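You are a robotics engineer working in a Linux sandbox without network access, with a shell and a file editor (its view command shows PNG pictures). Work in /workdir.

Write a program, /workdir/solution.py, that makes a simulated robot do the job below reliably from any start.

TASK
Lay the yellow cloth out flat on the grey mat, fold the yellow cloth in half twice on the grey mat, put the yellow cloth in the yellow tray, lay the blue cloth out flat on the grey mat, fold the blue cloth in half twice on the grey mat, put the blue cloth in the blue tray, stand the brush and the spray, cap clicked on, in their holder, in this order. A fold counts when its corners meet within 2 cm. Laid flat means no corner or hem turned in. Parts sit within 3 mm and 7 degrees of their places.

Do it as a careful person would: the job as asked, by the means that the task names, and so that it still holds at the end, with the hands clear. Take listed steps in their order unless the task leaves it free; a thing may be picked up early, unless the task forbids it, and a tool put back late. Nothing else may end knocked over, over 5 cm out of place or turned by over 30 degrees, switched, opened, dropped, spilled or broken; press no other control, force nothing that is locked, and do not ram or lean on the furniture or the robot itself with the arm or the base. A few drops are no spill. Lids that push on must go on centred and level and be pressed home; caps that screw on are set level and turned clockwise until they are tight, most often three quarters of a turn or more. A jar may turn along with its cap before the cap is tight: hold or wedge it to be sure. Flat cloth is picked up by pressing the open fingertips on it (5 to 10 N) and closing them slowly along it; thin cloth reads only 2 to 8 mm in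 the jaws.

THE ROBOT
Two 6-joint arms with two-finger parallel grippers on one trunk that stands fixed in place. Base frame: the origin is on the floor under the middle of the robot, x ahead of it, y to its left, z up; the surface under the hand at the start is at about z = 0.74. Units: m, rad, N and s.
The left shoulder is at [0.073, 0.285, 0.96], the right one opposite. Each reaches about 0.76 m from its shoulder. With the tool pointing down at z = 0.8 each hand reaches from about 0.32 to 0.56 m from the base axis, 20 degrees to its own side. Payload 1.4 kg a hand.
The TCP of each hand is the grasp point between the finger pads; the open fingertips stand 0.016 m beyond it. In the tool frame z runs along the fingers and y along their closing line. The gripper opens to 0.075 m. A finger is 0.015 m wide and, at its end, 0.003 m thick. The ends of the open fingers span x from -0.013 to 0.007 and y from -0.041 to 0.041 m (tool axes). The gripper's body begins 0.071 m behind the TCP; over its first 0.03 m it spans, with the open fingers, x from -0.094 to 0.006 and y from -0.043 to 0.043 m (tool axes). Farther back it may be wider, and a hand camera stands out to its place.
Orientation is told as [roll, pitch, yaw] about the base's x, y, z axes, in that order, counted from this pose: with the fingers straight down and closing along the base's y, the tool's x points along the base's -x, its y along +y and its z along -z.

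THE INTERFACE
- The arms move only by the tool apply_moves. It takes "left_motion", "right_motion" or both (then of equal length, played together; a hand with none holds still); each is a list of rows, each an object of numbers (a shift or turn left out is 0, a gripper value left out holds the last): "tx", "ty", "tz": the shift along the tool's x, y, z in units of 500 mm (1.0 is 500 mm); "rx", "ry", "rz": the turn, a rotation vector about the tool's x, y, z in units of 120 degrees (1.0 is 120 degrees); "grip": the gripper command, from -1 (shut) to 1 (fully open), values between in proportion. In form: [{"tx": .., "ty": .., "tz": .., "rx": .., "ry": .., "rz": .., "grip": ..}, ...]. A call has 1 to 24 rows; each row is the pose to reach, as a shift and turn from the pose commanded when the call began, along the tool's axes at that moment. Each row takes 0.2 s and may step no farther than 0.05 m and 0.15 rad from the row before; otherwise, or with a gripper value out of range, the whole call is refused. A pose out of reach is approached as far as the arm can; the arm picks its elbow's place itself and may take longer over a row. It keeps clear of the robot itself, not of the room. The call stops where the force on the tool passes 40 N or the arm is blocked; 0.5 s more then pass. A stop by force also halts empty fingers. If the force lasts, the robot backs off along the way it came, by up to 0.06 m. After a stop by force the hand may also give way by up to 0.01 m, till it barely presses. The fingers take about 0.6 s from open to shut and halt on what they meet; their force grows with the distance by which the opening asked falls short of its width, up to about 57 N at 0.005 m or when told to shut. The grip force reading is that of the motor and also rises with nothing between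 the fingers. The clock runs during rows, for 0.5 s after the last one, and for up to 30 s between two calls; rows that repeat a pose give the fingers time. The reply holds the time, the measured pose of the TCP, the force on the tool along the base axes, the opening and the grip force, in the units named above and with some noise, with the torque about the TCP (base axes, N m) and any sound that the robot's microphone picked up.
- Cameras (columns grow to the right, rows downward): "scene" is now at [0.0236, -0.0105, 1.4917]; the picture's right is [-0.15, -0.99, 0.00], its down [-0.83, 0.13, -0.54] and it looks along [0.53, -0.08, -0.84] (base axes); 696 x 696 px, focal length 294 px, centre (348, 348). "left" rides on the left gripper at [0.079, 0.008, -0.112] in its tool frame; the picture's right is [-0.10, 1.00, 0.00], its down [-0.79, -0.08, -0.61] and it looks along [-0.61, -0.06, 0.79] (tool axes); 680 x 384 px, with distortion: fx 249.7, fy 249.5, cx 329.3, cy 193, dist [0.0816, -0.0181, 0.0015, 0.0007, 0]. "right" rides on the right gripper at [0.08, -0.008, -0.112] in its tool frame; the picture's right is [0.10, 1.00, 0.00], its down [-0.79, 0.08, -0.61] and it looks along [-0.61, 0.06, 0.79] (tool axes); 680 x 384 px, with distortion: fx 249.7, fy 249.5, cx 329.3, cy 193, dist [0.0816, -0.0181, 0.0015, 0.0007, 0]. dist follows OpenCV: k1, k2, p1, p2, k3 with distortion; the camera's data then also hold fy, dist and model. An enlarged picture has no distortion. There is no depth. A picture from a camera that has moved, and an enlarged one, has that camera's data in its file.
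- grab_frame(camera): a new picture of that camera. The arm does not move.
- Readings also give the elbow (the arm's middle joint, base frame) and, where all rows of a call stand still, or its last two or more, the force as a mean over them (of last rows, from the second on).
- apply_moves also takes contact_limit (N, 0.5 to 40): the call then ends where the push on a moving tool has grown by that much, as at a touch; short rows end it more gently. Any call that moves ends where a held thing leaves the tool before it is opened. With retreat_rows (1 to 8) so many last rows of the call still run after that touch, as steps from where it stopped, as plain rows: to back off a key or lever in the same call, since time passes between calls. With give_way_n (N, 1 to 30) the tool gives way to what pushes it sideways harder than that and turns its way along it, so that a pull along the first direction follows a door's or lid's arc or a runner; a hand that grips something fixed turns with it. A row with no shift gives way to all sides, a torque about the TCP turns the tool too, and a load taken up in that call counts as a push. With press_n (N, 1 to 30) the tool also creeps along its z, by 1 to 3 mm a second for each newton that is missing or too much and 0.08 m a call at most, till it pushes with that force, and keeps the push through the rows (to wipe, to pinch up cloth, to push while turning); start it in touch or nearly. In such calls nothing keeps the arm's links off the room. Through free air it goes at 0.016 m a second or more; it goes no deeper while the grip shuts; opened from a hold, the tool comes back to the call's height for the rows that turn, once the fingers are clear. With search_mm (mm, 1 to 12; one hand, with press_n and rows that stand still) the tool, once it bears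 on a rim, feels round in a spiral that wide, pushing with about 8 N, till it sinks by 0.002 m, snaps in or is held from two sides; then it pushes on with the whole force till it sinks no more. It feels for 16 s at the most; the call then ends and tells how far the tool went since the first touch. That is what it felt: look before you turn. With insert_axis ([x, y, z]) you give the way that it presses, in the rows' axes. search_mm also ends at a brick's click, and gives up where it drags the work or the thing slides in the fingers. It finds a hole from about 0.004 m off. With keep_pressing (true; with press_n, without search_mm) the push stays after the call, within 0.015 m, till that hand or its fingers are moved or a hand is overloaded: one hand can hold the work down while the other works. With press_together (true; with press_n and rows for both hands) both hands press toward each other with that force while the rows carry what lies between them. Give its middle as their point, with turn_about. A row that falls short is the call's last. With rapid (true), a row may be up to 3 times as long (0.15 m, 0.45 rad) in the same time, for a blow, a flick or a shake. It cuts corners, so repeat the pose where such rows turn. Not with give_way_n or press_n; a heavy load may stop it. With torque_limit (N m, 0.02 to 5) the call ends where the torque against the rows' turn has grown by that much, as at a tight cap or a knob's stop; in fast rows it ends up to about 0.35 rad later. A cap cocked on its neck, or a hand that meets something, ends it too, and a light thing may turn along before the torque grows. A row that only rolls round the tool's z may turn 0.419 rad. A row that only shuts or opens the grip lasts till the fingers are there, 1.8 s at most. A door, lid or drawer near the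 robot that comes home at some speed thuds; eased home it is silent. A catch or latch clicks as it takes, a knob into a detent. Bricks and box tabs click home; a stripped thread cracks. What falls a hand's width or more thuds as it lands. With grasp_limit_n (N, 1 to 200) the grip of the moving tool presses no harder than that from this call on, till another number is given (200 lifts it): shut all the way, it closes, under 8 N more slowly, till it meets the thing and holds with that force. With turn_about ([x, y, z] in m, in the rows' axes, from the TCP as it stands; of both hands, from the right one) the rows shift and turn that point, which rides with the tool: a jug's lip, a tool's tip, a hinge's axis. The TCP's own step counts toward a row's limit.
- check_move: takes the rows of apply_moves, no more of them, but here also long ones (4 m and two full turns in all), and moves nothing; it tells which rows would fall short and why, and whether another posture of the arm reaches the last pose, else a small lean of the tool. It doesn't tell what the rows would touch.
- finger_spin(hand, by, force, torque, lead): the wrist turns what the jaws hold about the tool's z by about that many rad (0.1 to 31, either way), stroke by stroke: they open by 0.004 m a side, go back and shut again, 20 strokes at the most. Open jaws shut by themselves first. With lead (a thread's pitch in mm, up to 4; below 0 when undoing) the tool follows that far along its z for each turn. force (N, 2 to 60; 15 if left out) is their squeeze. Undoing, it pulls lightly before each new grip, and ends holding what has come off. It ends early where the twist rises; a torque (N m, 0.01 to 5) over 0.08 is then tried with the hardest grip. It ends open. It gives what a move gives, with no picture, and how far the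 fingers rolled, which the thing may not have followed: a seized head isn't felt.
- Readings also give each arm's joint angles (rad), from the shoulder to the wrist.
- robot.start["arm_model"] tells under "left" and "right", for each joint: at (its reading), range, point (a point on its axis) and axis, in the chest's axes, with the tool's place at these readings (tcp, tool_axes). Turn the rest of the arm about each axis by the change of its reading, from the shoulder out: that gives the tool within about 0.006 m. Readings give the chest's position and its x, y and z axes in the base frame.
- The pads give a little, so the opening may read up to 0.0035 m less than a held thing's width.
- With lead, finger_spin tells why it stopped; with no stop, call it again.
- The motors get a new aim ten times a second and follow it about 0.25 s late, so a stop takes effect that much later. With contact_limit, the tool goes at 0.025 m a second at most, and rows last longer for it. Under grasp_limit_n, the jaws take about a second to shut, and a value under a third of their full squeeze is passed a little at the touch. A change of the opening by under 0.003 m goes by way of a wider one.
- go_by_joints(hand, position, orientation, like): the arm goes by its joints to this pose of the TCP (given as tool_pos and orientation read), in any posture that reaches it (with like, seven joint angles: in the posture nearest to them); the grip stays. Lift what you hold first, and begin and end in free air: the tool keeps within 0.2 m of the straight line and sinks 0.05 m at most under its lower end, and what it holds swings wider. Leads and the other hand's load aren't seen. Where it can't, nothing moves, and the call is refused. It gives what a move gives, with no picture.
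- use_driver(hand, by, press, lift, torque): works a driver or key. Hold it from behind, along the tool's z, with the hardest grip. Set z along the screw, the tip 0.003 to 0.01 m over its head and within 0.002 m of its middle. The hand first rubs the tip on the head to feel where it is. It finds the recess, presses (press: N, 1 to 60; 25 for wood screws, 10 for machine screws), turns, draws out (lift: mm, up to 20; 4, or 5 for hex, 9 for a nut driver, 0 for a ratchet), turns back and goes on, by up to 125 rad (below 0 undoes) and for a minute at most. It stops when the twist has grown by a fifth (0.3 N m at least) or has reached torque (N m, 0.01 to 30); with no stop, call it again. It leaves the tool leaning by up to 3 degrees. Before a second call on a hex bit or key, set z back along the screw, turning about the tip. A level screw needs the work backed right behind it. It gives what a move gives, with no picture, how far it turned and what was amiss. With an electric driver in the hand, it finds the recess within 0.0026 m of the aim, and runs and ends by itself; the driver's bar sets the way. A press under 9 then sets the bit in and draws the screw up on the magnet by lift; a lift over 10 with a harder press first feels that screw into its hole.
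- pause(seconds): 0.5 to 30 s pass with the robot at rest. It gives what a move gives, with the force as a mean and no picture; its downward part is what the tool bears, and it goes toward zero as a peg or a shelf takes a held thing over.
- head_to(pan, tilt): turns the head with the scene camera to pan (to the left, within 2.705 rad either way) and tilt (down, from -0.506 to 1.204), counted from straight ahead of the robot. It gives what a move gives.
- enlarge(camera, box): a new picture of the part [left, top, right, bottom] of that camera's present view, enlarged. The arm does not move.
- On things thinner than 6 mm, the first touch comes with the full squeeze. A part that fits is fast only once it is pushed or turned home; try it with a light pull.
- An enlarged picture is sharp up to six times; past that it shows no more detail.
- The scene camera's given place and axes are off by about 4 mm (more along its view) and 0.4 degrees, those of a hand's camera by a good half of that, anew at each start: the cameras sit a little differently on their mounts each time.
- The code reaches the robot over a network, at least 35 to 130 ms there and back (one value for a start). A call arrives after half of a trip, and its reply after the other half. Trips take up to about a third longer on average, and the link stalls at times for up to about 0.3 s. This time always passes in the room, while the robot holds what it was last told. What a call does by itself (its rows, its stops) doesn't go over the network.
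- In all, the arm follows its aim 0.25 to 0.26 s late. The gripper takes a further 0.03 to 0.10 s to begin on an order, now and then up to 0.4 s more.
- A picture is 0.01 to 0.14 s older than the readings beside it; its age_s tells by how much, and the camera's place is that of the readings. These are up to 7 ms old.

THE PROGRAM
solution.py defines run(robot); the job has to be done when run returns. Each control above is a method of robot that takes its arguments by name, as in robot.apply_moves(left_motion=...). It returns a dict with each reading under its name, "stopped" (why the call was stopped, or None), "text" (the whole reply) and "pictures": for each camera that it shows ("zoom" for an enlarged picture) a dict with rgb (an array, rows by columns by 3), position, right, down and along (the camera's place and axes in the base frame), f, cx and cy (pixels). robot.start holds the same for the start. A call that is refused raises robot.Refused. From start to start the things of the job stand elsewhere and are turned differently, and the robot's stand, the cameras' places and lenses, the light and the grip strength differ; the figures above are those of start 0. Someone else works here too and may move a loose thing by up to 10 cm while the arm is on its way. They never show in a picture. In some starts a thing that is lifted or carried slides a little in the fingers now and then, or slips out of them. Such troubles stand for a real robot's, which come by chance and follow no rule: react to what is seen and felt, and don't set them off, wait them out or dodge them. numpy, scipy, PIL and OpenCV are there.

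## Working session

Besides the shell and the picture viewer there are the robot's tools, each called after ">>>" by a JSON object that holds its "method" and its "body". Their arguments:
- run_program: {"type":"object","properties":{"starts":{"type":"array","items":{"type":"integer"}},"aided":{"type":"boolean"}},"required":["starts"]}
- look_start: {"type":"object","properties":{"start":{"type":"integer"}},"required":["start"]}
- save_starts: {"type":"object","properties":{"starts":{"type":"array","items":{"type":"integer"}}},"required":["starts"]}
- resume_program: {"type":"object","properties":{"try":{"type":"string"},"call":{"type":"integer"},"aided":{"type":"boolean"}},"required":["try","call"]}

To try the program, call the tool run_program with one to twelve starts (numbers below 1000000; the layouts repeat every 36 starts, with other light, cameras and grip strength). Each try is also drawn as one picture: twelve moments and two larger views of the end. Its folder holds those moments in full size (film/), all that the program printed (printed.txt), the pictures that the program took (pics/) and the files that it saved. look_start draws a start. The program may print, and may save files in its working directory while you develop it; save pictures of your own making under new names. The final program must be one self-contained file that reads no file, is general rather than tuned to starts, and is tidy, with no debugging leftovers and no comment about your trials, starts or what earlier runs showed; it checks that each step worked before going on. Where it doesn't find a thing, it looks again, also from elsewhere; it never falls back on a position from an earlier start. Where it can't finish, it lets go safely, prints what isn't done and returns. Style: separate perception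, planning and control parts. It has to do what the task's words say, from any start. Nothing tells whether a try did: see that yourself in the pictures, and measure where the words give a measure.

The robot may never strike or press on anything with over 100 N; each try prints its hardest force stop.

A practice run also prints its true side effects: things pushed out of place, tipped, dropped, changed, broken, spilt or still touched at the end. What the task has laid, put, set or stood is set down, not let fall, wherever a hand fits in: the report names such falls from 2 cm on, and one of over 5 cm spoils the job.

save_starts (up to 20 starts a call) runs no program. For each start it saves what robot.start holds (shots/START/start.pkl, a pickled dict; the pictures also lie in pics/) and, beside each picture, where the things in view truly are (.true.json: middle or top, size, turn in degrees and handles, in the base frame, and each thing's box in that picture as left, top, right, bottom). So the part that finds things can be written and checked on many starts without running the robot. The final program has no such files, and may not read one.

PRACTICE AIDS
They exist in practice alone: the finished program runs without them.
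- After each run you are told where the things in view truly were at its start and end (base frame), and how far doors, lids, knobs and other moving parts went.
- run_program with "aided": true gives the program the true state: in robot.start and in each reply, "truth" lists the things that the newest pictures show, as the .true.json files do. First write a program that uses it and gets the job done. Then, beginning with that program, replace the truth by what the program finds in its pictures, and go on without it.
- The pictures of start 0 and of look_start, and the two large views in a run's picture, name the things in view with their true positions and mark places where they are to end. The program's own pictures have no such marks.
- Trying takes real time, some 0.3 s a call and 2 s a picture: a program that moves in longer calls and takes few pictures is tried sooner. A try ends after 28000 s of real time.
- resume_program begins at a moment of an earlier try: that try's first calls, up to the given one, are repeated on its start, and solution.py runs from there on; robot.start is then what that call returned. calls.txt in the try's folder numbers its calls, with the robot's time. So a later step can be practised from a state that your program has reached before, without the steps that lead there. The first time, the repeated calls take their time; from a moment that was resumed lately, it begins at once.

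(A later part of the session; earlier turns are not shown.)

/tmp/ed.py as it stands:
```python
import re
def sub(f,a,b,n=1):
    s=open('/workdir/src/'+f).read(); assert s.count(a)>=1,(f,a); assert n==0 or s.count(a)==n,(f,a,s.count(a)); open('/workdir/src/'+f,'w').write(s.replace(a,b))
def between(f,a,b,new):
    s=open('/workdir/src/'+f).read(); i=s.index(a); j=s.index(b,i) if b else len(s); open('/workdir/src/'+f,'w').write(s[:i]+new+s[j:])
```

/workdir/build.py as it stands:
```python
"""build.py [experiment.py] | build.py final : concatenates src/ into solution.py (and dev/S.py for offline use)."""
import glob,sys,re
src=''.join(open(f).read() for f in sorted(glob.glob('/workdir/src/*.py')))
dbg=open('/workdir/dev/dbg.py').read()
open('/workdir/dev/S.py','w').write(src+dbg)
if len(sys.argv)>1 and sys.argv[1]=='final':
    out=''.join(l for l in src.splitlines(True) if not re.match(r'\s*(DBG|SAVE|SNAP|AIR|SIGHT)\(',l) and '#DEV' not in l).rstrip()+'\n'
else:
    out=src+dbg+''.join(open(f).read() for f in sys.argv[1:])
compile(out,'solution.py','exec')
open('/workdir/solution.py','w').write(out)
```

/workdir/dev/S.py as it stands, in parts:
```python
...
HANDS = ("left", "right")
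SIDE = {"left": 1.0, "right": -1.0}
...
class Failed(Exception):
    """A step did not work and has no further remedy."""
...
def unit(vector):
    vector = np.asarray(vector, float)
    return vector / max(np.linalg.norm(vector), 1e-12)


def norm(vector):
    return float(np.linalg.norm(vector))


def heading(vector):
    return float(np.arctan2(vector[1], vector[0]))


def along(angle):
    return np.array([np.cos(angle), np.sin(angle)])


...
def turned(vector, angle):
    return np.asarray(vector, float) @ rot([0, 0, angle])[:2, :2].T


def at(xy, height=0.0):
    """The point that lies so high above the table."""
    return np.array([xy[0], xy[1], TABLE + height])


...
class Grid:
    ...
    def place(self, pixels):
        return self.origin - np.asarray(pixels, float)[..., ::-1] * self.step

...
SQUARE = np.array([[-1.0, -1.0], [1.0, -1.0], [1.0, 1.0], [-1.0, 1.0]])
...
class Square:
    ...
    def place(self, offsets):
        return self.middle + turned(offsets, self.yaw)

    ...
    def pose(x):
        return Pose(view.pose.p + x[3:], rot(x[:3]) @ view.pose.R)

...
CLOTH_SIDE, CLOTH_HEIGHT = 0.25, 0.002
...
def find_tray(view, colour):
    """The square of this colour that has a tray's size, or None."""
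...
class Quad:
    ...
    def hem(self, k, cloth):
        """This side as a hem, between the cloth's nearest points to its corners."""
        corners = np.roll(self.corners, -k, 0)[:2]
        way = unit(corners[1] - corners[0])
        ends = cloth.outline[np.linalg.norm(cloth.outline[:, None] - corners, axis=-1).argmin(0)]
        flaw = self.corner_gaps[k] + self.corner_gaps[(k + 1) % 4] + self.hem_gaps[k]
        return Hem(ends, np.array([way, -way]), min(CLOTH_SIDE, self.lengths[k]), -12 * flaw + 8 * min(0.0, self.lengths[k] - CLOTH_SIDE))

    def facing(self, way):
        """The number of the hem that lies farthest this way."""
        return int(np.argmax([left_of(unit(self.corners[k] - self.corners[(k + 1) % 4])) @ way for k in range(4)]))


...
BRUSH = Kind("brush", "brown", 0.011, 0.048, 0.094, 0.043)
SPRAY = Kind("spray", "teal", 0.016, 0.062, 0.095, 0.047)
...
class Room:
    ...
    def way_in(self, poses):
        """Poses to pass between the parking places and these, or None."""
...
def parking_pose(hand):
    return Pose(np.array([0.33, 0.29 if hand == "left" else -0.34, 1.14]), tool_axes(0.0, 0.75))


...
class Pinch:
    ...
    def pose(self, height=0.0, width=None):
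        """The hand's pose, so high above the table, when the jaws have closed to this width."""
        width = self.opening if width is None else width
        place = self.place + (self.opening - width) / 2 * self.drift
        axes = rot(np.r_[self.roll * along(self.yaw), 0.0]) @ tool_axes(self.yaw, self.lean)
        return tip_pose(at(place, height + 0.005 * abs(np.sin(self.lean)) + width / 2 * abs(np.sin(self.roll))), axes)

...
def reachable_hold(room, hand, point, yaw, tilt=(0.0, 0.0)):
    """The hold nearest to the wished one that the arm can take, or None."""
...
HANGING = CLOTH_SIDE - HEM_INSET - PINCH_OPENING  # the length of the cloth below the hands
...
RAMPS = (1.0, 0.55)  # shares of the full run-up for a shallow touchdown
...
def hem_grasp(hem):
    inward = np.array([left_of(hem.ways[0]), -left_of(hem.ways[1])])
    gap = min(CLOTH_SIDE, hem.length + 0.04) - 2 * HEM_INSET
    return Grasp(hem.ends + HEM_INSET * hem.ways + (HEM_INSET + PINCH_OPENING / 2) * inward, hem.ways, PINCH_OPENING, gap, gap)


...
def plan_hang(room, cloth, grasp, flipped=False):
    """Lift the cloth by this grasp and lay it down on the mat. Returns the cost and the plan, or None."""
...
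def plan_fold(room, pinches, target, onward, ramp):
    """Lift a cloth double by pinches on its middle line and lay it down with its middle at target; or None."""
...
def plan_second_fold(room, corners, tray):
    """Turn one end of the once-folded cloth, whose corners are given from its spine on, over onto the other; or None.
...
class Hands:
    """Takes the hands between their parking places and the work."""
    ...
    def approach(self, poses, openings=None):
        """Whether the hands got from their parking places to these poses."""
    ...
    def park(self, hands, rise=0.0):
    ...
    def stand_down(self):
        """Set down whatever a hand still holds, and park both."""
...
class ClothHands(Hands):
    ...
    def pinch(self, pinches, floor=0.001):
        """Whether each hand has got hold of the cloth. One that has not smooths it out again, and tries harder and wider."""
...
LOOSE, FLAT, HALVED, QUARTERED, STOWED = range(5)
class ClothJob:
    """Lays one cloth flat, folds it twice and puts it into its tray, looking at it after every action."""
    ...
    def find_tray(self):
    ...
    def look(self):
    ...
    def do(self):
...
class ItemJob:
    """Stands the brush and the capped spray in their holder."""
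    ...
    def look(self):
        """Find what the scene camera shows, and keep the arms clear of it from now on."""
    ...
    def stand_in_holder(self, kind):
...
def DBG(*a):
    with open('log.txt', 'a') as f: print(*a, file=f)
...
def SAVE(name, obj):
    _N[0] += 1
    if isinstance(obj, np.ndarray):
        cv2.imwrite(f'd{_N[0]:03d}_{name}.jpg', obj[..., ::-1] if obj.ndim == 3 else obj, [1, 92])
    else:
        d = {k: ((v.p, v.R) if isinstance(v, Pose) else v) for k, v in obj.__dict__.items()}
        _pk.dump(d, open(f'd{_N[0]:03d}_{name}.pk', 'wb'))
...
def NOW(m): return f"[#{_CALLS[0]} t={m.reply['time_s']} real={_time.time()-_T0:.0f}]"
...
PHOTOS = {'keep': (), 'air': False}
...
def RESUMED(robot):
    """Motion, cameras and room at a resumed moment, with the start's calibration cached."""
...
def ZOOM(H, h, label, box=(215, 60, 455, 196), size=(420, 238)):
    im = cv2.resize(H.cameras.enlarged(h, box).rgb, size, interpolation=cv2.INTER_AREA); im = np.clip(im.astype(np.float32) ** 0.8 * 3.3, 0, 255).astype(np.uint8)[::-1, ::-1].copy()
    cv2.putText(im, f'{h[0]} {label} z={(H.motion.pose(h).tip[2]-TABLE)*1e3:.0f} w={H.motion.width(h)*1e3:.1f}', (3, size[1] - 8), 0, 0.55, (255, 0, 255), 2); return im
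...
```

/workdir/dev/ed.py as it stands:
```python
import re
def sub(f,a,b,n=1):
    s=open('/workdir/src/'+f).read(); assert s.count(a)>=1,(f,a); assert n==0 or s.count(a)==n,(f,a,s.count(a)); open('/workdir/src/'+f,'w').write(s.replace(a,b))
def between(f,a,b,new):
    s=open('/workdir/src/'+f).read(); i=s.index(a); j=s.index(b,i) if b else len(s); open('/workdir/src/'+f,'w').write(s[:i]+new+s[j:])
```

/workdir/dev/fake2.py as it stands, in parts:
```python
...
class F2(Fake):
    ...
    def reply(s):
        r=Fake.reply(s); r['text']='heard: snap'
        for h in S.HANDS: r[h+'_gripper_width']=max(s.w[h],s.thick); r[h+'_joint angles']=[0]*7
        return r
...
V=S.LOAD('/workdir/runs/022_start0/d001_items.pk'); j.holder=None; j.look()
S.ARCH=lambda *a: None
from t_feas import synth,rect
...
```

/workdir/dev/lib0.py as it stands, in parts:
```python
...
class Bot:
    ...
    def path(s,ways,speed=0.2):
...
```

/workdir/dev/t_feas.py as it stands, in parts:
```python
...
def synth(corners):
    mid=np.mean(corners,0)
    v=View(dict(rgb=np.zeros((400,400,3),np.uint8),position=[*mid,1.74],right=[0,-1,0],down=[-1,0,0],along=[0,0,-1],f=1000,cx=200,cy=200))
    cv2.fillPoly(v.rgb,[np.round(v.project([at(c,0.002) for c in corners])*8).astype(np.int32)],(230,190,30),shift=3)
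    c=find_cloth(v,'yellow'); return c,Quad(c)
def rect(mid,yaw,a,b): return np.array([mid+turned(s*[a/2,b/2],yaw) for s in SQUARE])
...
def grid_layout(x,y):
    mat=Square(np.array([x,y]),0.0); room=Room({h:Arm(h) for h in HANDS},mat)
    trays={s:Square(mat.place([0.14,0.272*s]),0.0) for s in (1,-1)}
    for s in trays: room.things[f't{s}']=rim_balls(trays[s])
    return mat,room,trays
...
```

```bash
cd /workdir && cat > dev/t_hang2.py <<'E'
import sys; sys.path.insert(0,'/workdir/dev')
from t_feas import *
for x,y in ((.383,.01),(.433,.01),(.433,.11),(.433,.16),(.483,-.04),(.483,.16),(.533,-.04),(.533,.11)):
    mat,room,trays=grid_layout(x,y); t=time.time(); out=[]
    cl,q=synth(rect(mat.middle,0.02,0.25,0.25))
    for d in range(4):
        k=q.facing(along(d*np.pi/2)); p=plan_hang(room,cl,hem_grasp(q.hem(k,cl)))
        out.append('FLNR'[d]+':'+(f"{p[1].onward[0]:+.0f} r{p[1].ramp} dx{(p[1].end-p[1].onward*(HANGING-0.125)-mat.middle)[0]*1e3:.0f}" if p else '-'))
    print(mat.middle,*out,f'{time.time()-t:.0f}s',flush=True)
E
(python3 dev/t_hang2.py > /tmp/h.txt &) ; python3 dev/t_feas.py 0.383 0.433 0.483 0.533 | cut -c1-260; cat /tmp/h.txt
```

```text
[ 0.383 -0.04 ] | f1 1.0 [0.06 0.02] l 0.7 endtilt -13 wipe [('r', 0.1)] st (30, 0.4) | f1 1.0 [ 0.06 -0.  ] r 0.1 endtilt 8 wipe [('l', 0.1)] st (-30, 0.3) 1s
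[0.383 0.01 ] | f1 1.0 [0.06 0.03] l 0.7 endtilt -8 wipe [('r', 0.1)] st (30, 0.3) | f1 1.0 [ 0.06 -0.02] r 0.7 endtilt 12 wipe [('l', 0.1)] st (-30, 0.3) 1s
[0.383 0.06 ] | f1 1.0 [0.06 0.  ] l 0.1 endtilt -4 wipe [('r', 0.1)] st (30, 0.2) | f1 1.0 [ 0.06 -0.02] r 0.7 endtilt 17 wipe [('l', 0.1)] st (-30, 0.4) 1s
[0.383 0.11 ] | f1 1.0 [ 0.06 -0.03] l 0.1 endtilt -4 wipe [('l', 0.1)] st (30, 0.2) | f1 1.0 [ 0.06 -0.03] r 0.7 endtilt 22 wipe [('l', 0.1)] st (-30, 0.5) 1s
[0.383 0.16 ] | f1 1.0 [ 0.06 -0.02] l -0.0 endtilt 0 wipe [('l', 0.1)] st (30, 0.1) | f1 1.0 [ 0.06 -0.02] r 0.7 endtilt 30 wipe [('l', 0.1)] st (-30, 0.7) 1s
[ 0.433 -0.04 ] | f1 1.0 [0.   0.03] l 0.1 endtilt -13 wipe [('r', 0.1)] st (30, 0.3) | f1 1.0 [ 0. -0.] r 0.1 endtilt 8 wipe [('l', 0.1)] st (-30, 0.2) 1s
[0.433 0.01 ] | f1 1.0 [0.   0.02] l 0.1 endtilt -8 wipe [('r', 0.1)] st (30, 0.2) | f1 1.0 [ 0.   -0.03] r 0.1 endtilt 8 wipe [('l', 0.1)] st (-30, 0.3) 2s
[0.433 0.06 ] | f1 1.0 [0. 0.] l 0.1 endtilt -4 wipe [('r', 0.1)] st (30, 0.2) | f1 1.0 [ 0.   -0.03] r 0.1 endtilt 17 wipe [('l', 0.1)] st (-30, 0.4) 1s
[0.433 0.11 ] | f1 1.0 [ 0.   -0.03] l 0.1 endtilt -4 wipe [('l', 0.1)] st (30, 0.1) | f1 1.0 [ 0.   -0.03] l 0.2 endtilt 0 wipe [('l', 0.1)] st (-30, 0.5) 2s
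[0.433 0.16 ] | f1 1.0 [ 0.   -0.03] l -0.0 endtilt 0 wipe [('l', 0.1)] st (30, 0.1) | f1 1.0 [ 0.   -0.03] l -0.0 endtilt 0 wipe [('l', 0.1)] st (-30, 0.7) 1s
[ 0.483 -0.04 ] | f1 1.0 [-0.06  0.02] l 0.1 endtilt -13 wipe [('r', 0.1)] st (30, 0.3) | f1 1.0 [-0.06 -0.  ] r 0.1 endtilt 4 wipe [('l', 0.1)] st (-30, 0.2) 2s
[0.483 0.01 ] | f1 1.0 [-0.06  0.02] l 0.1 endtilt -4 wipe [('r', 0.1)] st (30, 0.2) | f1 1.0 [-0.06 -0.02] r 0.1 endtilt 8 wipe [('l', 0.1)] st (-30, 0.2) 1s
[0.483 0.06 ] | f1 1.0 [-0.06 -0.  ] l 0.1 endtilt -4 wipe [('r', 0.1)] st (30, 0.2) | f1 1.0 [-0.06 -0.03] r 0.1 endtilt 13 wipe [('l', 0.1)] st (-30, 0.4) 1s
[0.483 0.11 ] | f1 1.0 [-0.06 -0.03] l -0.0 endtilt 0 wipe [('l', 0.1)] st (30, 0.1) | f1 1.0 [-0.06 -0.03] l 0.1 endtilt 0 wipe [('l', 0.1)] st (-30, 0.5) 1s
[0.483 0.16 ] | f1 1.0 [-0.06 -0.02] l -0.0 endtilt 0 wipe [('l', 0.1)] st (30, 0.1) | f1 1.0 [-0.06 -0.02] l -0.0 endtilt 0 wipe [('l', 0.1)] st (-30, 0.6) 1s
[ 0.533 -0.04 ] | f1 1.0 [-0.09  0.02] l 0.1 endtilt -13 wipe [('r', 0.1)] st (30, 0.4) | f1 1.0 [-0.09 -0.  ] r 0.1 endtilt 8 wipe [('l', 0.1)] st (-30, 0.3) 1s
[0.533 0.01 ] | f1 1.0 [-0.09  0.02] l 0.1 endtilt -8 wipe [('r', 0.1)] st (30, 0.3) | f1 1.0 [-0.09 -0.03] r 0.1 endtilt 12 wipe [('l', 0.1)] st (-30, 0.3) 1s
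[0.533 0.06 ] | f1 1.0 [-0.09 -0.  ] l 0.1 endtilt -4 wipe [('r', 0.1)] st (30, 0.2) | f1 1.0 [-0.09 -0.03] r 0.1 endtilt 17 wipe [('l', 0.1)] st (-30, 0.4) 2s
[0.533 0.11 ] | f1 1.0 [-0.09 -0.03] l 0.1 endtilt -4 wipe [('l', 0.1)] st (30, 0.2) | f1 1.0 [-0.09 -0.03] l 0.2 endtilt 0 wipe [('l', 0.1)] st (-30, 0.5) 2s
[0.533 0.16 ] | f1 None | f1 None 0s
[0.383 0.01 ] F:+1 r1.0 dx-5 L:- N:-1 r1.0 dx-5 R:- 2s
[0.433 0.01 ] F:+1 r1.0 dx-5 L:- N:-1 r1.0 dx-5 R:- 2s
[0.433 0.11 ] F:+1 r1.0 dx-5 L:- N:-1 r1.0 dx-5 R:- 2s
[0.433 0.16 ] F:+1 r1.0 dx-5 L:- N:-1 r1.0 dx-5 R:- 2s
[ 0.483 -0.04 ] F:+1 r1.0 dx-5 L:-1 r1.0 dx-5 N:-1 r1.0 dx-5 R:-1 r1.0 dx-5 2s
[0.483 0.16 ] F:- L:- N:-1 r1.0 dx-5 R:+1 r1.0 dx-60 2s
[ 0.533 -0.04 ] F:+1 r1.0 dx-5 L:-1 r1.0 dx-5 N:-1 r1.0 dx-5 R:-1 r1.0 dx-5 2s
[0.533 0.11 ] F:- L:-1 r1.0 dx-20 N:-1 r1.0 dx-5 R:- 1s
```

```bash
cd /workdir && cat > /tmp/e.py <<'E'
import sys; sys.path.insert(0,'dev')
from ed import *
f='45_clothplan.py'
between(f,'''    for ramp, target in itertools.product(RAMPS, sorted(targets''','''def edge_pinches''','''    targets = sorted(targets, key=lambda place: norm(place - handy))[:9]
    for most_lean, ramp, target in itertools.product((0.45, np.inf), RAMPS, targets) if pinches else ():
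        plan = plan_fold(room, pinches, target, along(0.0), ramp)
        second = plan and plan_second_fold(room, target + np.array([[1, -2], [1, 2], [-1, 2], [-1, -2]]) * CLOTH_SIDE / 3.8, tray)
        if second and all(pinch.lean < most_lean for pinch in second[0].pinches.values()):
            return plan
    return None


''')
E
python3 /tmp/e.py; cat > dev/e37.py <<'E'
LIMIT = 900
def CORNER(job, p, inward, label):
    H = job.hands; h = 'right' if p[1] < 0 else 'left'
    for hh, turn in itertools.product((h, 'left' if h == 'right' else 'right'), (0, -0.5, 0.5, -1.0, 1.0)):
        yaw = heading(inward) + turn
        hold = reachable_hold(job.room, hh, at(p + 0.02 * inward, 0.075), yaw, 0.35 * along(yaw))
        if hold and job.room.way_in({hh: hold.pose()}) is not None and H.approach({hh: hold.pose()}, {hh: 0.075}):
            SAVE('corner_' + label, ZOOM(H, hh, label, (130, 0, 550, 237), (760, 430))); H.park([hh]); break
def DEV_HOOK(job):
    t = job.hands.motion.reply['time_s']
    if job.last == 'fold2' and job.crease is not None:
        way = unit(job.spine + job.crease); CORNER(job, job.quad.corners[np.argmin(job.quad.corners @ way)], way, 'open')
    if t > LIMIT - 80 * (job.state == LOOSE): raise Failed('time')
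def run(robot):
    try:
        no = int(_os.getcwd().split('start')[-1].split('_')[0]); order = 'blue yellow items' if no % 2 else 'yellow blue items'
        m, c, room = RESUMED(robot); DBG(order); PHOTOS['after'] = True
        jobs = {cc: ClothJob(m, c, room, cc, s) for cc, s in (('yellow', 1), ('blue', -1))}
        for j in jobs.values(): j.find_tray()
        items = ItemJob(m, c, room)
        for what in order.split():
            try:
                if m.reply['time_s'] > LIMIT - 150: break
                if what == 'items':
                    for step in (lambda: items.stand_in_holder(BRUSH), items.put_cap_on, lambda: items.stand_in_holder(SPRAY)):
                        try: step(); DBG('STEP OK', NOW(m))
                        except Failed as e: DBG('FAILED', e)
                else:
                    j = jobs[what]; items.look(); j.do(); DBG('DONE', what, NOW(m))
                    way = unit(max((turned(cc, j.tray.yaw) for cc in SQUARE), key=lambda w: w @ (j.tray.middle - room.mat.place([-0.1, 0]))))
                    CORNER(j, j.tray.middle - 0.075 * way, way, 'stowed')
            except Failed as e: DBG('FAILED', e); break
            except Exception:
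                import traceback; DBG(traceback.format_exc()); Hands(m, c, room).stand_down(); break
    except Exception:
        import traceback; DBG(traceback.format_exc())
E
python3 build.py dev/e37.py; python3 dev/t_feas.py 0.383 0.433 | cut -c1-230 | sed -n '2p;7,8p'; sed -i 's/^S.ARCH=lambda \*a: None/S.hangs_from=lambda *a: False; S.ClothJob.look=lambda s: None/' dev/fake2.py; python3 dev/fake2.py 2>&1 | tail -5 | cut -c1-200
python3 - <<'E'
import sys; sys.path.insert(0,'/workdir/dev')
from S import *
for h in HANDS:
    p=parking_pose(h); cam=p.p+p.R@[0.079,0.008*SIDE[h],-0.112]; d=p.tip-cam; print(h,cam,cam+d*(0.74-cam[2])/d[2])
E
```

```text
[0.383 0.01 ] | f1 1.0 [0.06 0.  ] l 0.1 endtilt -12 wipe [('r', 0.1)] st (30, 0.3) | f1 1.0 [0.06 0.  ] r 0.1 endtilt 13 wipe [('l', 0.1)] st (-30, 0.4) 2s
[0.433 0.01 ] | f1 1.0 [0.   0.02] l 0.1 endtilt -8 wipe [('r', 0.1)] st (30, 0.2) | f1 1.0 [ 0.   -0.03] r 0.1 endtilt 8 wipe [('l', 0.1)] st (-30, 0.3) 1s
[0.433 0.06 ] | f1 1.0 [0. 0.] l 0.1 endtilt -4 wipe [('r', 0.1)] st (30, 0.2) | f1 1.0 [ 0.   -0.03] r 0.1 endtilt 17 wipe [('l', 0.1)] st (-30, 0.4) 1s
{Kind(name='brush', colour='brown', radius=0.011, coloured=0.048, height=0.094, grip_height=0.043): Body(kind=Kind(name='brush', colour='brown', radius=0.011, coloured=0.048, height=0.094, grip_height
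halved 99.80000000000004 [1. 0.]
quartered 132.8000000000001 [-0.  1.]
stowed 151.30000000000007 stowed
True False False True 191.19999999999993
left [0.1959 0.298  1.1681] [1.7558 0.212  0.74  ]
right [ 0.1959 -0.348   1.1681] [ 1.7558 -0.262   0.74  ]
```

>>> {"method": "run_program", "body": {"starts": [108,109,110,111,112,113,114,115,116,117,118,119]}}

```text
start 108: the program ran to its end; ended at 783 s after 589 calls; force stops 0; side effects: none; picture: runs/068_start108/film.png
truly, at the start (base frame, m): yellow cloth middle [0.34, 0.263, 0.753]; grey mat top [0.433, 0.01, 0.74], turned -90.0 degrees; yellow tray top [0.573, 0.282, 0.744], turned -90.0 degrees; blue cloth middle [0.4, -0.291, 0.752]; blue tray top [0.573, -0.262, 0.744], turned -90.0 degrees; screen spray middle [0.371, -0.538, 0.786], turned -27.0 degrees; dust brush middle [0.495, -0.501, 0.787], turned 123.0 degrees; spray cap middle [0.325, -0.314, 0.754], turned 64.0 degrees; blue tray middle [0.573, -0.262, 0.75], turned -90.0 degrees
truly, at the end (base frame, m): yellow cloth middle [0.562, 0.288, 0.748]; grey mat top [0.433, 0.01, 0.74], turned -90.0 degrees; yellow tray top [0.573, 0.282, 0.744], turned -90.0 degrees; blue cloth middle [0.57, -0.266, 0.748]; blue tray top [0.573, -0.262, 0.744], turned -90.0 degrees; screen spray middle [0.429, -0.431, 0.79], turned 8.0 degrees; dust brush middle [0.477, -0.429, 0.791], turned 148.0 degrees; spray cap middle [0.429, -0.431, 0.827], turned 101.0 degrees
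truly, parts that move: parcel box inner wall turns from 90 (shut) to 0 (open) degrees: -0 at the start, -0 to -0 on the way, -0 at the end; parcel box wall top turns from 90 (shut) to 0 (open) degrees: -0 at the start, -0 to -0 on the way, -0 at the end; parcel box front wall turns from 90 (shut) to 0 (open) degrees: -0 at the start, -0 to -0 on the way, -0 at the end; parcel box left front ear turns from 90 (shut) to 0 (open) degrees: -0 at the start, -0 to -0 on the way, -0 at the end; parcel box right front ear turns from 90 (shut) to 0 (open) degrees: -0 at the start, -0 to -0 on the way, -0 at the end; parcel box left side turns from 90 (shut) to 0 (open) degrees: 0 at the start, 0 to 0 on the way, 0 at the end; parcel box right side turns from 90 (shut) to 0 (open) degrees: 0 at the start, 0 to 0 on the way, 0 at the end

start 109: the program ran to its end; ended at 761 s after 570 calls; force stops 0; side effects: none; picture: runs/068_start109/film.png
truly, at the start (base frame, m): yellow cloth middle [0.356, 0.372, 0.754]; grey mat top [0.433, 0.11, 0.74], turned -90.0 degrees; yellow tray top [0.573, 0.382, 0.744], turned -90.0 degrees; blue cloth middle [0.362, -0.206, 0.753]; blue tray top [0.573, -0.162, 0.744], turned -90.0 degrees; screen spray middle [0.288, -0.233, 0.786], turned -154.0 degrees; dust brush middle [0.314, -0.306, 0.787], turned 88.0 degrees; spray cap middle [0.364, -0.388, 0.754], turned 134.0 degrees; blue tray middle [0.573, -0.162, 0.75], turned -90.0 degrees; yellow tray middle [0.573, 0.382, 0.75], turned -90.0 degrees; mended phone middle [0.468, -0.465, 0.748], turned -174.0 degrees
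truly, at the end (base frame, m): yellow cloth middle [0.563, 0.393, 0.748]; grey mat top [0.433, 0.11, 0.74], turned -90.0 degrees; yellow tray top [0.573, 0.382, 0.744], turned -90.0 degrees; blue cloth middle [0.553, -0.19, 0.751]; blue tray top [0.573, -0.162, 0.744], turned -90.0 degrees; screen spray middle [0.288, -0.233, 0.786], turned -154.0 degrees; dust brush middle [0.314, -0.306, 0.787], turned 88.0 degrees; spray cap middle [0.364, -0.388, 0.754], turned 134.0 degrees; mended phone middle [0.468, -0.465, 0.748], turned -174.0 degrees
truly, parts that move: parcel box inner wall turns from 90 (shut) to 0 (open) degrees: -0 at the start, -0 to -0 on the way, -0 at the end; parcel box wall top turns from 90 (shut) to 0 (open) degrees: -0 at the start, -0 to -0 on the way, -0 at the end; parcel box front wall turns from 90 (shut) to 0 (open) degrees: -0 at the start, -0 to -0 on the way, -0 at the end; parcel box right front ear turns from 90 (shut) to 0 (open) degrees: -0 at the start, -0 to -0 on the way, -0 at the end; parcel box left front ear turns from 90 (shut) to 0 (open) degrees: -0 at the start, -0 to -0 on the way, -0 at the end

start 110: the program ran to its end; ended at 819 s after 573 calls; force stops 0; side effects: none; picture: runs/068_start110/film.png
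truly, at the start (base frame, m): yellow cloth middle [0.459, 0.367, 0.754]; grey mat top [0.533, 0.11, 0.74], turned -90.0 degrees; yellow tray top [0.673, 0.382, 0.744], turned -90.0 degrees; blue cloth middle [0.456, -0.201, 0.755]; blue tray top [0.673, -0.162, 0.744], turned -90.0 degrees; screen spray middle [0.468, -0.334, 0.786], turned -16.0 degrees; dust brush middle [0.409, -0.401, 0.787], turned -177.0 degrees; spray cap middle [0.392, -0.275, 0.754], turned 106.0 degrees; blue tray middle [0.673, -0.162, 0.75], turned -90.0 degrees
truly, at the end (base frame, m): yellow cloth middle [0.675, 0.391, 0.752]; grey mat top [0.533, 0.11, 0.74], turned -90.0 degrees; yellow tray top [0.673, 0.382, 0.744], turned -90.0 degrees; blue cloth middle [0.456, -0.201, 0.755]; blue tray top [0.673, -0.162, 0.744], turned -90.0 degrees; screen spray middle [0.468, -0.334, 0.786], turned -16.0 degrees; dust brush middle [0.409, -0.401, 0.787], turned -177.0 degrees; spray cap middle [0.392, -0.275, 0.754], turned 106.0 degrees

start 111: the program ran to its end; ended at 824 s after 560 calls; force stops 0; side effects: none; picture: runs/068_start111/film.png
truly, at the start (base frame, m): yellow cloth middle [0.404, 0.347, 0.754]; grey mat top [0.483, 0.11, 0.74], turned -90.0 degrees; yellow tray top [0.623, 0.382, 0.744], turned -90.0 degrees; blue cloth middle [0.45, -0.191, 0.752]; blue tray top [0.623, -0.162, 0.744], turned -90.0 degrees; screen spray middle [0.376, -0.452, 0.786], turned -82.0 degrees; dust brush middle [0.409, -0.398, 0.787], turned 11.0 degrees; spray cap middle [0.383, -0.248, 0.754], turned -114.0 degrees; blue tray middle [0.623, -0.162, 0.75], turned -90.0 degrees
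truly, at the end (base frame, m): yellow cloth middle [0.493, 0.098, 0.742]; grey mat top [0.483, 0.11, 0.74], turned -90.0 degrees; yellow tray top [0.623, 0.382, 0.744], turned -90.0 degrees; blue cloth middle [0.611, -0.171, 0.747]; blue tray top [0.623, -0.162, 0.744], turned -90.0 degrees; screen spray middle [0.376, -0.452, 0.786], turned -82.0 degrees; dust brush middle [0.409, -0.398, 0.787], turned 11.0 degrees; spray cap middle [0.383, -0.248, 0.754], turned -114.0 degrees
truly, parts that move: parcel box inner wall turns from 90 (shut) to 0 (open) degrees: -0 at the start, -0 to -0 on the way, -0 at the end; parcel box wall top turns from 90 (shut) to 0 (open) degrees: -0 at the start, -0 to -0 on the way, -0 at the end; parcel box front wall turns from 90 (shut) to 0 (open) degrees: -0 at the start, -0 to -0 on the way, -0 at the end; parcel box left front ear turns from 90 (shut) to 0 (open) degrees: -0 at the start, -0 to -0 on the way, -0 at the end; parcel box right front ear turns from 90 (shut) to 0 (open) degrees: -0 at the start, -0 to -0 on the way, -0 at the end

start 112: the program ran to its end; ended at 852 s after 598 calls; force stops 0; side effects: none; picture: runs/068_start112/film.png
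truly, at the start (base frame, m): yellow cloth middle [0.454, 0.262, 0.754]; grey mat top [0.533, -0.04, 0.74], turned -90.0 degrees; yellow tray top [0.673, 0.232, 0.744], turned -90.0 degrees; blue cloth middle [0.45, -0.328, 0.751]; blue tray top [0.673, -0.312, 0.744], turned -90.0 degrees; screen spray middle [0.432, -0.619, 0.786], turned -109.0 degrees; dust brush middle [0.378, -0.438, 0.787], turned 124.0 degrees; spray cap middle [0.496, -0.549, 0.754], turned 158.0 degrees; parcel box right front ear middle [0.397, -0.751, 0.741], turned to -0.0 degrees (shut 90.0, open 0.0)
truly, at the end (base frame, m): yellow cloth middle [0.666, 0.238, 0.749]; grey mat top [0.533, -0.04, 0.74], turned -90.0 degrees; yellow tray top [0.673, 0.232, 0.744], turned -90.0 degrees; blue cloth middle [0.491, -0.049, 0.75]; blue tray top [0.673, -0.312, 0.744], turned -90.0 degrees; screen spray middle [0.432, -0.619, 0.786], turned -109.0 degrees; dust brush middle [0.378, -0.438, 0.787], turned 124.0 degrees; spray cap middle [0.496, -0.549, 0.754], turned 158.0 degrees
truly, parts that move: parcel box right front ear turns from 90 (shut) to 0 (open) degrees: -0 at the start, -0 to -0 on the way, -0 at the end; parcel box inner wall turns from 90 (shut) to 0 (open) degrees: -0 at the start, -0 to -0 on the way, -0 at the end; parcel box wall top turns from 90 (shut) to 0 (open) degrees: -0 at the start, -0 to -0 on the way, -0 at the end

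start 113: the program ran to its end; ended at 862 s after 612 calls; force stops 0; side effects: none; picture: runs/068_start113/film.png
truly, at the start (base frame, m): yellow cloth middle [0.307, 0.305, 0.754]; grey mat top [0.383, 0.01, 0.74], turned -90.0 degrees; yellow tray top [0.523, 0.282, 0.744], turned -90.0 degrees; blue cloth middle [0.35, -0.291, 0.752]; blue tray top [0.523, -0.262, 0.744], turned -90.0 degrees; screen spray middle [0.231, -0.522, 0.786], turned 78.0 degrees; dust brush middle [0.297, -0.468, 0.787], turned 169.0 degrees; spray cap middle [0.254, -0.343, 0.754], turned -115.0 degrees; parcel box right front ear middle [0.247, -0.701, 0.741], turned to -0.0 degrees (shut 90.0, open 0.0); parcel box inner wall middle [0.368, -0.648, 0.741], turned to -0.0 degrees (shut 90.0, open 0.0); mended phone middle [0.418, -0.565, 0.748], turned -174.0 degrees; parcel box wall top middle [0.368, -0.675, 0.741], turned to -0.0 degrees (shut 90.0, open 0.0); parcel box front wall middle [0.368, -0.703, 0.741], turned to -0.0 degrees (shut 90.0, open 0.0); parcel box right side middle [0.247, -0.793, 0.741], turned to 0.0 degrees (shut 90.0, open 0.0); yellow tray middle [0.523, 0.282, 0.75], turned -90.0 degrees; parcel box middle [0.368, -0.793, 0.741], turned -180.0 degrees
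truly, at the end (base frame, m): yellow cloth middle [0.307, 0.305, 0.754]; grey mat top [0.383, 0.01, 0.74], turned -90.0 degrees; yellow tray top [0.523, 0.282, 0.744], turned -90.0 degrees; blue cloth middle [0.431, 0.07, 0.744]; blue tray top [0.523, -0.262, 0.744], turned -90.0 degrees; screen spray middle [0.231, -0.522, 0.786], turned 78.0 degrees; dust brush middle [0.297, -0.468, 0.787], turned 169.0 degrees; spray cap middle [0.254, -0.343, 0.754], turned -115.0 degrees; yellow tray middle [0.523, 0.282, 0.75], turned -90.0 degrees; blue tray middle [0.523, -0.262, 0.75], turned -90.0 degrees
truly, parts that move: parcel box right front ear turns from 90 (shut) to 0 (open) degrees: -0 at the start, -0 to -0 on the way, -0 at the end; parcel box inner wall turns from 90 (shut) to 0 (open) degrees: -0 at the start, -0 to -0 on the way, -0 at the end; parcel box wall top turns from 90 (shut) to 0 (open) degrees: -0 at the start, -0 to -0 on the way, -0 at the end; parcel box front wall turns from 90 (shut) to 0 (open) degrees: -0 at the start, -0 to -0 on the way, -0 at the end; parcel box right side turns from 90 (shut) to 0 (open) degrees: 0 at the start, 0 to 0 on the way, 0 at the end; parcel box left front ear turns from 90 (shut) to 0 (open) degrees: -0 at the start, -0 to -0 on the way, -0 at the end

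start 114: the program ran to its end; ended at 828 s after 594 calls; force stops 0; side effects: none; picture: runs/068_start114/film.png
truly, at the start (base frame, m): yellow cloth middle [0.398, 0.229, 0.755]; grey mat top [0.483, 0.01, 0.74], turned -90.0 degrees; yellow tray top [0.623, 0.282, 0.744], turned -90.0 degrees; blue cloth middle [0.39, -0.273, 0.752]; blue tray top [0.623, -0.262, 0.744], turned -90.0 degrees; screen spray middle [0.327, -0.4, 0.786], turned -65.0 degrees; dust brush middle [0.405, -0.441, 0.787], turned -131.0 degrees; spray cap middle [0.411, -0.517, 0.754], turned -166.0 degrees; blue tray middle [0.623, -0.262, 0.75], turned -90.0 degrees; mended phone middle [0.518, -0.565, 0.748], turned -174.0 degrees
truly, at the end (base frame, m): yellow cloth middle [0.61, 0.292, 0.747]; grey mat top [0.483, 0.01, 0.74], turned -90.0 degrees; yellow tray top [0.623, 0.282, 0.744], turned -90.0 degrees; blue cloth middle [0.448, 0.01, 0.745]; blue tray top [0.623, -0.262, 0.744], turned -90.0 degrees; screen spray middle [0.327, -0.4, 0.786], turned -65.0 degrees; dust brush middle [0.405, -0.441, 0.787], turned -131.0 degrees; spray cap middle [0.411, -0.517, 0.754], turned -166.0 degrees
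truly, parts that move: parcel box inner wall turns from 90 (shut) to 0 (open) degrees: -0 at the start, -0 to -0 on the way, -0 at the end; parcel box wall top turns from 90 (shut) to 0 (open) degrees: -0 at the start, -0 to -0 on the way, -0 at the end

start 115: the program ran to its end; ended at 829 s after 565 calls; force stops 0; side effects: none; picture: runs/068_start115/film.png
truly, at the start (base frame, m): yellow cloth middle [0.4, 0.226, 0.753]; grey mat top [0.483, 0.01, 0.74], turned -90.0 degrees; yellow tray top [0.623, 0.282, 0.744], turned -90.0 degrees; blue cloth middle [0.42, -0.241, 0.754]; blue tray top [0.623, -0.262, 0.744], turned -90.0 degrees; screen spray middle [0.304, -0.49, 0.786], turned -147.0 degrees; dust brush middle [0.342, -0.387, 0.787], turned -176.0 degrees; spray cap middle [0.377, -0.452, 0.754], turned 79.0 degrees; parcel box right front ear middle [0.347, -0.701, 0.741], turned to -0.0 degrees (shut 90.0, open 0.0); parcel box inner wall middle [0.468, -0.648, 0.741], turned to -0.0 degrees (shut 90.0, open 0.0); parcel box wall top middle [0.468, -0.675, 0.741], turned to -0.0 degrees (shut 90.0, open 0.0); parcel box right side middle [0.347, -0.793, 0.741], turned to 0.0 degrees (shut 90.0, open 0.0); mended phone middle [0.518, -0.565, 0.748], turned -174.0 degrees; parcel box front wall middle [0.468, -0.703, 0.741], turned to -0.0 degrees (shut 90.0, open 0.0); parcel box middle [0.468, -0.793, 0.741], turned -180.0 degrees; parcel box right back ear middle [0.348, -0.884, 0.741], turned to 0.0 degrees (shut 90.0, open 0.0)
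truly, at the end (base frame, m): yellow cloth middle [0.399, 0.228, 0.753]; grey mat top [0.483, 0.01, 0.74], turned -90.0 degrees; yellow tray top [0.623, 0.282, 0.744], turned -90.0 degrees; blue cloth middle [0.474, -0.007, 0.744]; blue tray top [0.623, -0.262, 0.744], turned -90.0 degrees; screen spray middle [0.304, -0.49, 0.786], turned -147.0 degrees; dust brush middle [0.342, -0.387, 0.787], turned -176.0 degrees; spray cap middle [0.377, -0.452, 0.754], turned 79.0 degrees
truly, parts that move: parcel box right front ear turns from 90 (shut) to 0 (open) degrees: -0 at the start, -0 to -0 on the way, -0 at the end; parcel box inner wall turns from 90 (shut) to 0 (open) degrees: -0 at the start, -0 to -0 on the way, -0 at the end; parcel box wall top turns from 90 (shut) to 0 (open) degrees: -0 at the start, -0 to -0 on the way, -0 at the end; parcel box right side turns from 90 (shut) to 0 (open) degrees: 0 at the start, 0 to 0 on the way, 0 at the end; parcel box front wall turns from 90 (shut) to 0 (open) degrees: -0 at the start, -0 to -0 on the way, -0 at the end; parcel box right back ear turns from 90 (shut) to 0 (open) degrees: 0 at the start, 0 to 0 on the way, 0 at the end

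start 116: the program ran to its end; ended at 821 s after 577 calls; force stops 0; side effects: none; picture: runs/068_start116/film.png
truly, at the start (base frame, m): yellow cloth middle [0.4, 0.392, 0.754]; grey mat top [0.483, 0.06, 0.74], turned -90.0 degrees; yellow tray top [0.623, 0.332, 0.744], turned -90.0 degrees; blue cloth middle [0.393, -0.271, 0.754]; blue tray top [0.623, -0.212, 0.744], turned -90.0 degrees; screen spray middle [0.39, -0.442, 0.786], turned 59.0 degrees; dust brush middle [0.315, -0.332, 0.787], turned 90.0 degrees; spray cap middle [0.297, -0.378, 0.754], turned 39.0 degrees; parcel box right front ear middle [0.347, -0.651, 0.741], turned to -0.0 degrees (shut 90.0, open 0.0); parcel box inner wall middle [0.468, -0.598, 0.741], turned to -0.0 degrees (shut 90.0, open 0.0); parcel box wall top middle [0.468, -0.625, 0.741], turned to -0.0 degrees (shut 90.0, open 0.0); parcel box right side middle [0.347, -0.743, 0.741], turned to 0.0 degrees (shut 90.0, open 0.0); mended phone middle [0.518, -0.515, 0.748], turned -174.0 degrees; parcel box front wall middle [0.468, -0.653, 0.741], turned to -0.0 degrees (shut 90.0, open 0.0); parcel box middle [0.468, -0.743, 0.741], turned -180.0 degrees; parcel box right back ear middle [0.348, -0.834, 0.741], turned to 0.0 degrees (shut 90.0, open 0.0)
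truly, at the end (base frame, m): yellow cloth middle [0.466, 0.03, 0.743]; grey mat top [0.483, 0.06, 0.74], turned -90.0 degrees; yellow tray top [0.623, 0.332, 0.744], turned -90.0 degrees; blue cloth middle [0.393, -0.271, 0.754]; blue tray top [0.623, -0.212, 0.744], turned -90.0 degrees; screen spray middle [0.39, -0.442, 0.786], turned 59.0 degrees; dust brush middle [0.315, -0.332, 0.787], turned 90.0 degrees; spray cap middle [0.297, -0.378, 0.754], turned 39.0 degrees
truly, parts that move: parcel box right front ear turns from 90 (shut) to 0 (open) degrees: -0 at the start, -0 to -0 on the way, -0 at the end; parcel box inner wall turns from 90 (shut) to 0 (open) degrees: -0 at the start, -0 to -0 on the way, -0 at the end; parcel box wall top turns from 90 (shut) to 0 (open) degrees: -0 at the start, -0 to -0 on the way, -0 at the end; parcel box right side turns from 90 (shut) to 0 (open) degrees: 0 at the start, 0 to 0 on the way, 0 at the end; parcel box front wall turns from 90 (shut) to 0 (open) degrees: -0 at the start, -0 to -0 on the way, -0 at the end; parcel box right back ear turns from 90 (shut) to 0 (open) degrees: 0 at the start, 0 to 0 on the way, 0 at the end

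start 117: the program ran to its end; ended at 836 s after 604 calls; force stops 0; side effects: none; picture: runs/068_start117/film.png
truly, at the start (base frame, m): yellow cloth middle [0.396, 0.314, 0.754]; grey mat top [0.483, 0.06, 0.74], turned -90.0 degrees; blue cloth middle [0.45, -0.241, 0.752]; blue tray top [0.623, -0.212, 0.744], turned -90.0 degrees; screen spray middle [0.323, -0.362, 0.786], turned -135.0 degrees; dust brush middle [0.319, -0.449, 0.787], turned -48.0 degrees; spray cap middle [0.448, -0.456, 0.754], turned -175.0 degrees; parcel box right front ear middle [0.347, -0.651, 0.741], turned to -0.0 degrees (shut 90.0, open 0.0); parcel box inner wall middle [0.468, -0.598, 0.741], turned to -0.0 degrees (shut 90.0, open 0.0); parcel box wall top middle [0.468, -0.625, 0.741], turned to -0.0 degrees (shut 90.0, open 0.0); parcel box right side middle [0.347, -0.743, 0.741], turned to 0.0 degrees (shut 90.0, open 0.0); parcel box front wall middle [0.468, -0.653, 0.741], turned to -0.0 degrees (shut 90.0, open 0.0); mended phone middle [0.518, -0.515, 0.748], turned -174.0 degrees; parcel box middle [0.468, -0.743, 0.741], turned -180.0 degrees; parcel box right back ear middle [0.348, -0.834, 0.741], turned to 0.0 degrees (shut 90.0, open 0.0); parcel box left front ear middle [0.589, -0.651, 0.741], turned to -0.0 degrees (shut 90.0, open 0.0)
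truly, at the end (base frame, m): yellow cloth middle [0.439, 0.046, 0.746]; grey mat top [0.483, 0.06, 0.74], turned -90.0 degrees; yellow tray top [0.623, 0.332, 0.744], turned -90.0 degrees; blue cloth middle [0.596, -0.23, 0.75]; blue tray top [0.623, -0.212, 0.744], turned -90.0 degrees; screen spray middle [0.323, -0.362, 0.786], turned -135.0 degrees; dust brush middle [0.319, -0.449, 0.787], turned -48.0 degrees; spray cap middle [0.448, -0.456, 0.754], turned -175.0 degrees
truly, parts that move: parcel box right front ear turns from 90 (shut) to 0 (open) degrees: -0 at the start, -0 to -0 on the way, -0 at the end; parcel box inner wall turns from 90 (shut) to 0 (open) degrees: -0 at the start, -0 to -0 on the way, -0 at the end; parcel box wall top turns from 90 (shut) to 0 (open) degrees: -0 at the start, -0 to -0 on the way, -0 at the end; parcel box right side turns from 90 (shut) to 0 (open) degrees: 0 at the start, 0 to 0 on the way, 0 at the end; parcel box front wall turns from 90 (shut) to 0 (open) degrees: -0 at the start, -0 to -0 on the way, -0 at the end; parcel box right back ear turns from 90 (shut) to 0 (open) degrees: 0 at the start, 0 to 0 on the way, 0 at the end; parcel box left front ear turns from 90 (shut) to 0 (open) degrees: -0 at the start, -0 to -0 on the way, -0 at the end

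start 118: the program ran to its end; ended at 888 s after 602 calls; force stops 0; side effects: none; picture: runs/068_start118/film.png
truly, at the start (base frame, m): yellow cloth middle [0.35, 0.493, 0.755]; grey mat top [0.433, 0.16, 0.74], turned -90.0 degrees; yellow tray top [0.573, 0.432, 0.744], turned -90.0 degrees; blue cloth middle [0.4, -0.141, 0.752]; blue tray top [0.573, -0.112, 0.744], turned -90.0 degrees; screen spray middle [0.351, -0.227, 0.786], turned 18.0 degrees; dust brush middle [0.408, -0.344, 0.787], turned -27.0 degrees; spray cap middle [0.295, -0.322, 0.754], turned -45.0 degrees; parcel box right front ear middle [0.297, -0.551, 0.741], turned to -0.0 degrees (shut 90.0, open 0.0); parcel box inner wall middle [0.418, -0.498, 0.741], turned to -0.0 degrees (shut 90.0, open 0.0); parcel box wall top middle [0.418, -0.525, 0.741], turned to -0.0 degrees (shut 90.0, open 0.0); parcel box front wall middle [0.418, -0.553, 0.741], turned to -0.0 degrees (shut 90.0, open 0.0); mended phone middle [0.468, -0.415, 0.748], turned -174.0 degrees; parcel box right side middle [0.297, -0.643, 0.741], turned to 0.0 degrees (shut 90.0, open 0.0); parcel box middle [0.418, -0.643, 0.741], turned -180.0 degrees; parcel box left front ear middle [0.539, -0.551, 0.741], turned to -0.0 degrees (shut 90.0, open 0.0)
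truly, at the end (base frame, m): yellow cloth middle [0.48, 0.063, 0.745]; grey mat top [0.433, 0.16, 0.74], turned -90.0 degrees; yellow tray top [0.573, 0.432, 0.744], turned -90.0 degrees; blue cloth middle [0.4, -0.141, 0.752]; blue tray top [0.573, -0.112, 0.744], turned -90.0 degrees; screen spray middle [0.351, -0.227, 0.786], turned 18.0 degrees; dust brush middle [0.408, -0.344, 0.787], turned -27.0 degrees; spray cap middle [0.295, -0.322, 0.754], turned -45.0 degrees; mended phone middle [0.468, -0.415, 0.748], turned -174.0 degrees; parcel box inner wall middle [0.418, -0.498, 0.741], turned to -0.0 degrees (shut 90.0, open 0.0); parcel box wall top middle [0.418, -0.525, 0.741], turned to -0.0 degrees (shut 90.0, open 0.0)
truly, parts that move: parcel box right front ear turns from 90 (shut) to 0 (open) degrees: -0 at the start, -0 to -0 on the way, -0 at the end; parcel box inner wall turns from 90 (shut) to 0 (open) degrees: -0 at the start, -0 to -0 on the way, -0 at the end; parcel box wall top turns from 90 (shut) to 0 (open) degrees: -0 at the start, -0 to -0 on the way, -0 at the end; parcel box front wall turns from 90 (shut) to 0 (open) degrees: -0 at the start, -0 to -0 on the way, -0 at the end; parcel box right side turns from 90 (shut) to 0 (open) degrees: 0 at the start, 0 to 0 on the way, 0 at the end; parcel box left front ear turns from 90 (shut) to 0 (open) degrees: -0 at the start, -0 to -0 on the way, -0 at the end

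start 119: the program ran to its end; ended at 827 s after 612 calls; force stops 0; side effects: none; picture: runs/068_start119/film.png
truly, at the start (base frame, m): yellow cloth middle [0.358, 0.431, 0.753]; grey mat top [0.433, 0.11, 0.74], turned -90.0 degrees; yellow tray top [0.573, 0.382, 0.744], turned -90.0 degrees; blue cloth middle [0.344, -0.177, 0.753]; blue tray top [0.573, -0.162, 0.744], turned -90.0 degrees; screen spray middle [0.352, -0.371, 0.786], turned 140.0 degrees; dust brush middle [0.293, -0.205, 0.787], turned 115.0 degrees; spray cap middle [0.338, -0.309, 0.754], turned -1.0 degrees; blue tray middle [0.573, -0.162, 0.75], turned -90.0 degrees; mended phone middle [0.468, -0.465, 0.748], turned -174.0 degrees; parcel box inner wall middle [0.418, -0.548, 0.741], turned to -0.0 degrees (shut 90.0, open 0.0)
truly, at the end (base frame, m): yellow cloth middle [0.358, 0.431, 0.753]; grey mat top [0.433, 0.11, 0.74], turned -90.0 degrees; yellow tray top [0.573, 0.382, 0.744], turned -90.0 degrees; blue cloth middle [0.427, 0.091, 0.742]; blue tray top [0.577, -0.17, 0.744], turned -88.0 degrees; screen spray middle [0.352, -0.371, 0.786], turned 140.0 degrees; dust brush middle [0.293, -0.205, 0.787], turned 115.0 degrees; spray cap middle [0.338, -0.309, 0.754], turned -1.0 degrees; mended phone middle [0.468, -0.465, 0.748], turned -174.0 degrees
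truly, parts that move: parcel box inner wall turns from 90 (shut) to 0 (open) degrees: -0 at the start, -0 to -0 on the way, -0 at the end; parcel box wall top turns from 90 (shut) to 0 (open) degrees: -0 at the start, -0 to -0 on the way, -0 at the end; parcel box left front ear turns from 90 (shut) to 0 (open) degrees: -0 at the start, -0 to -0 on the way, -0 at the end; parcel box front wall turns from 90 (shut) to 0 (open) degrees: -0 at the start, -0 to -0 on the way, -0 at the end
```

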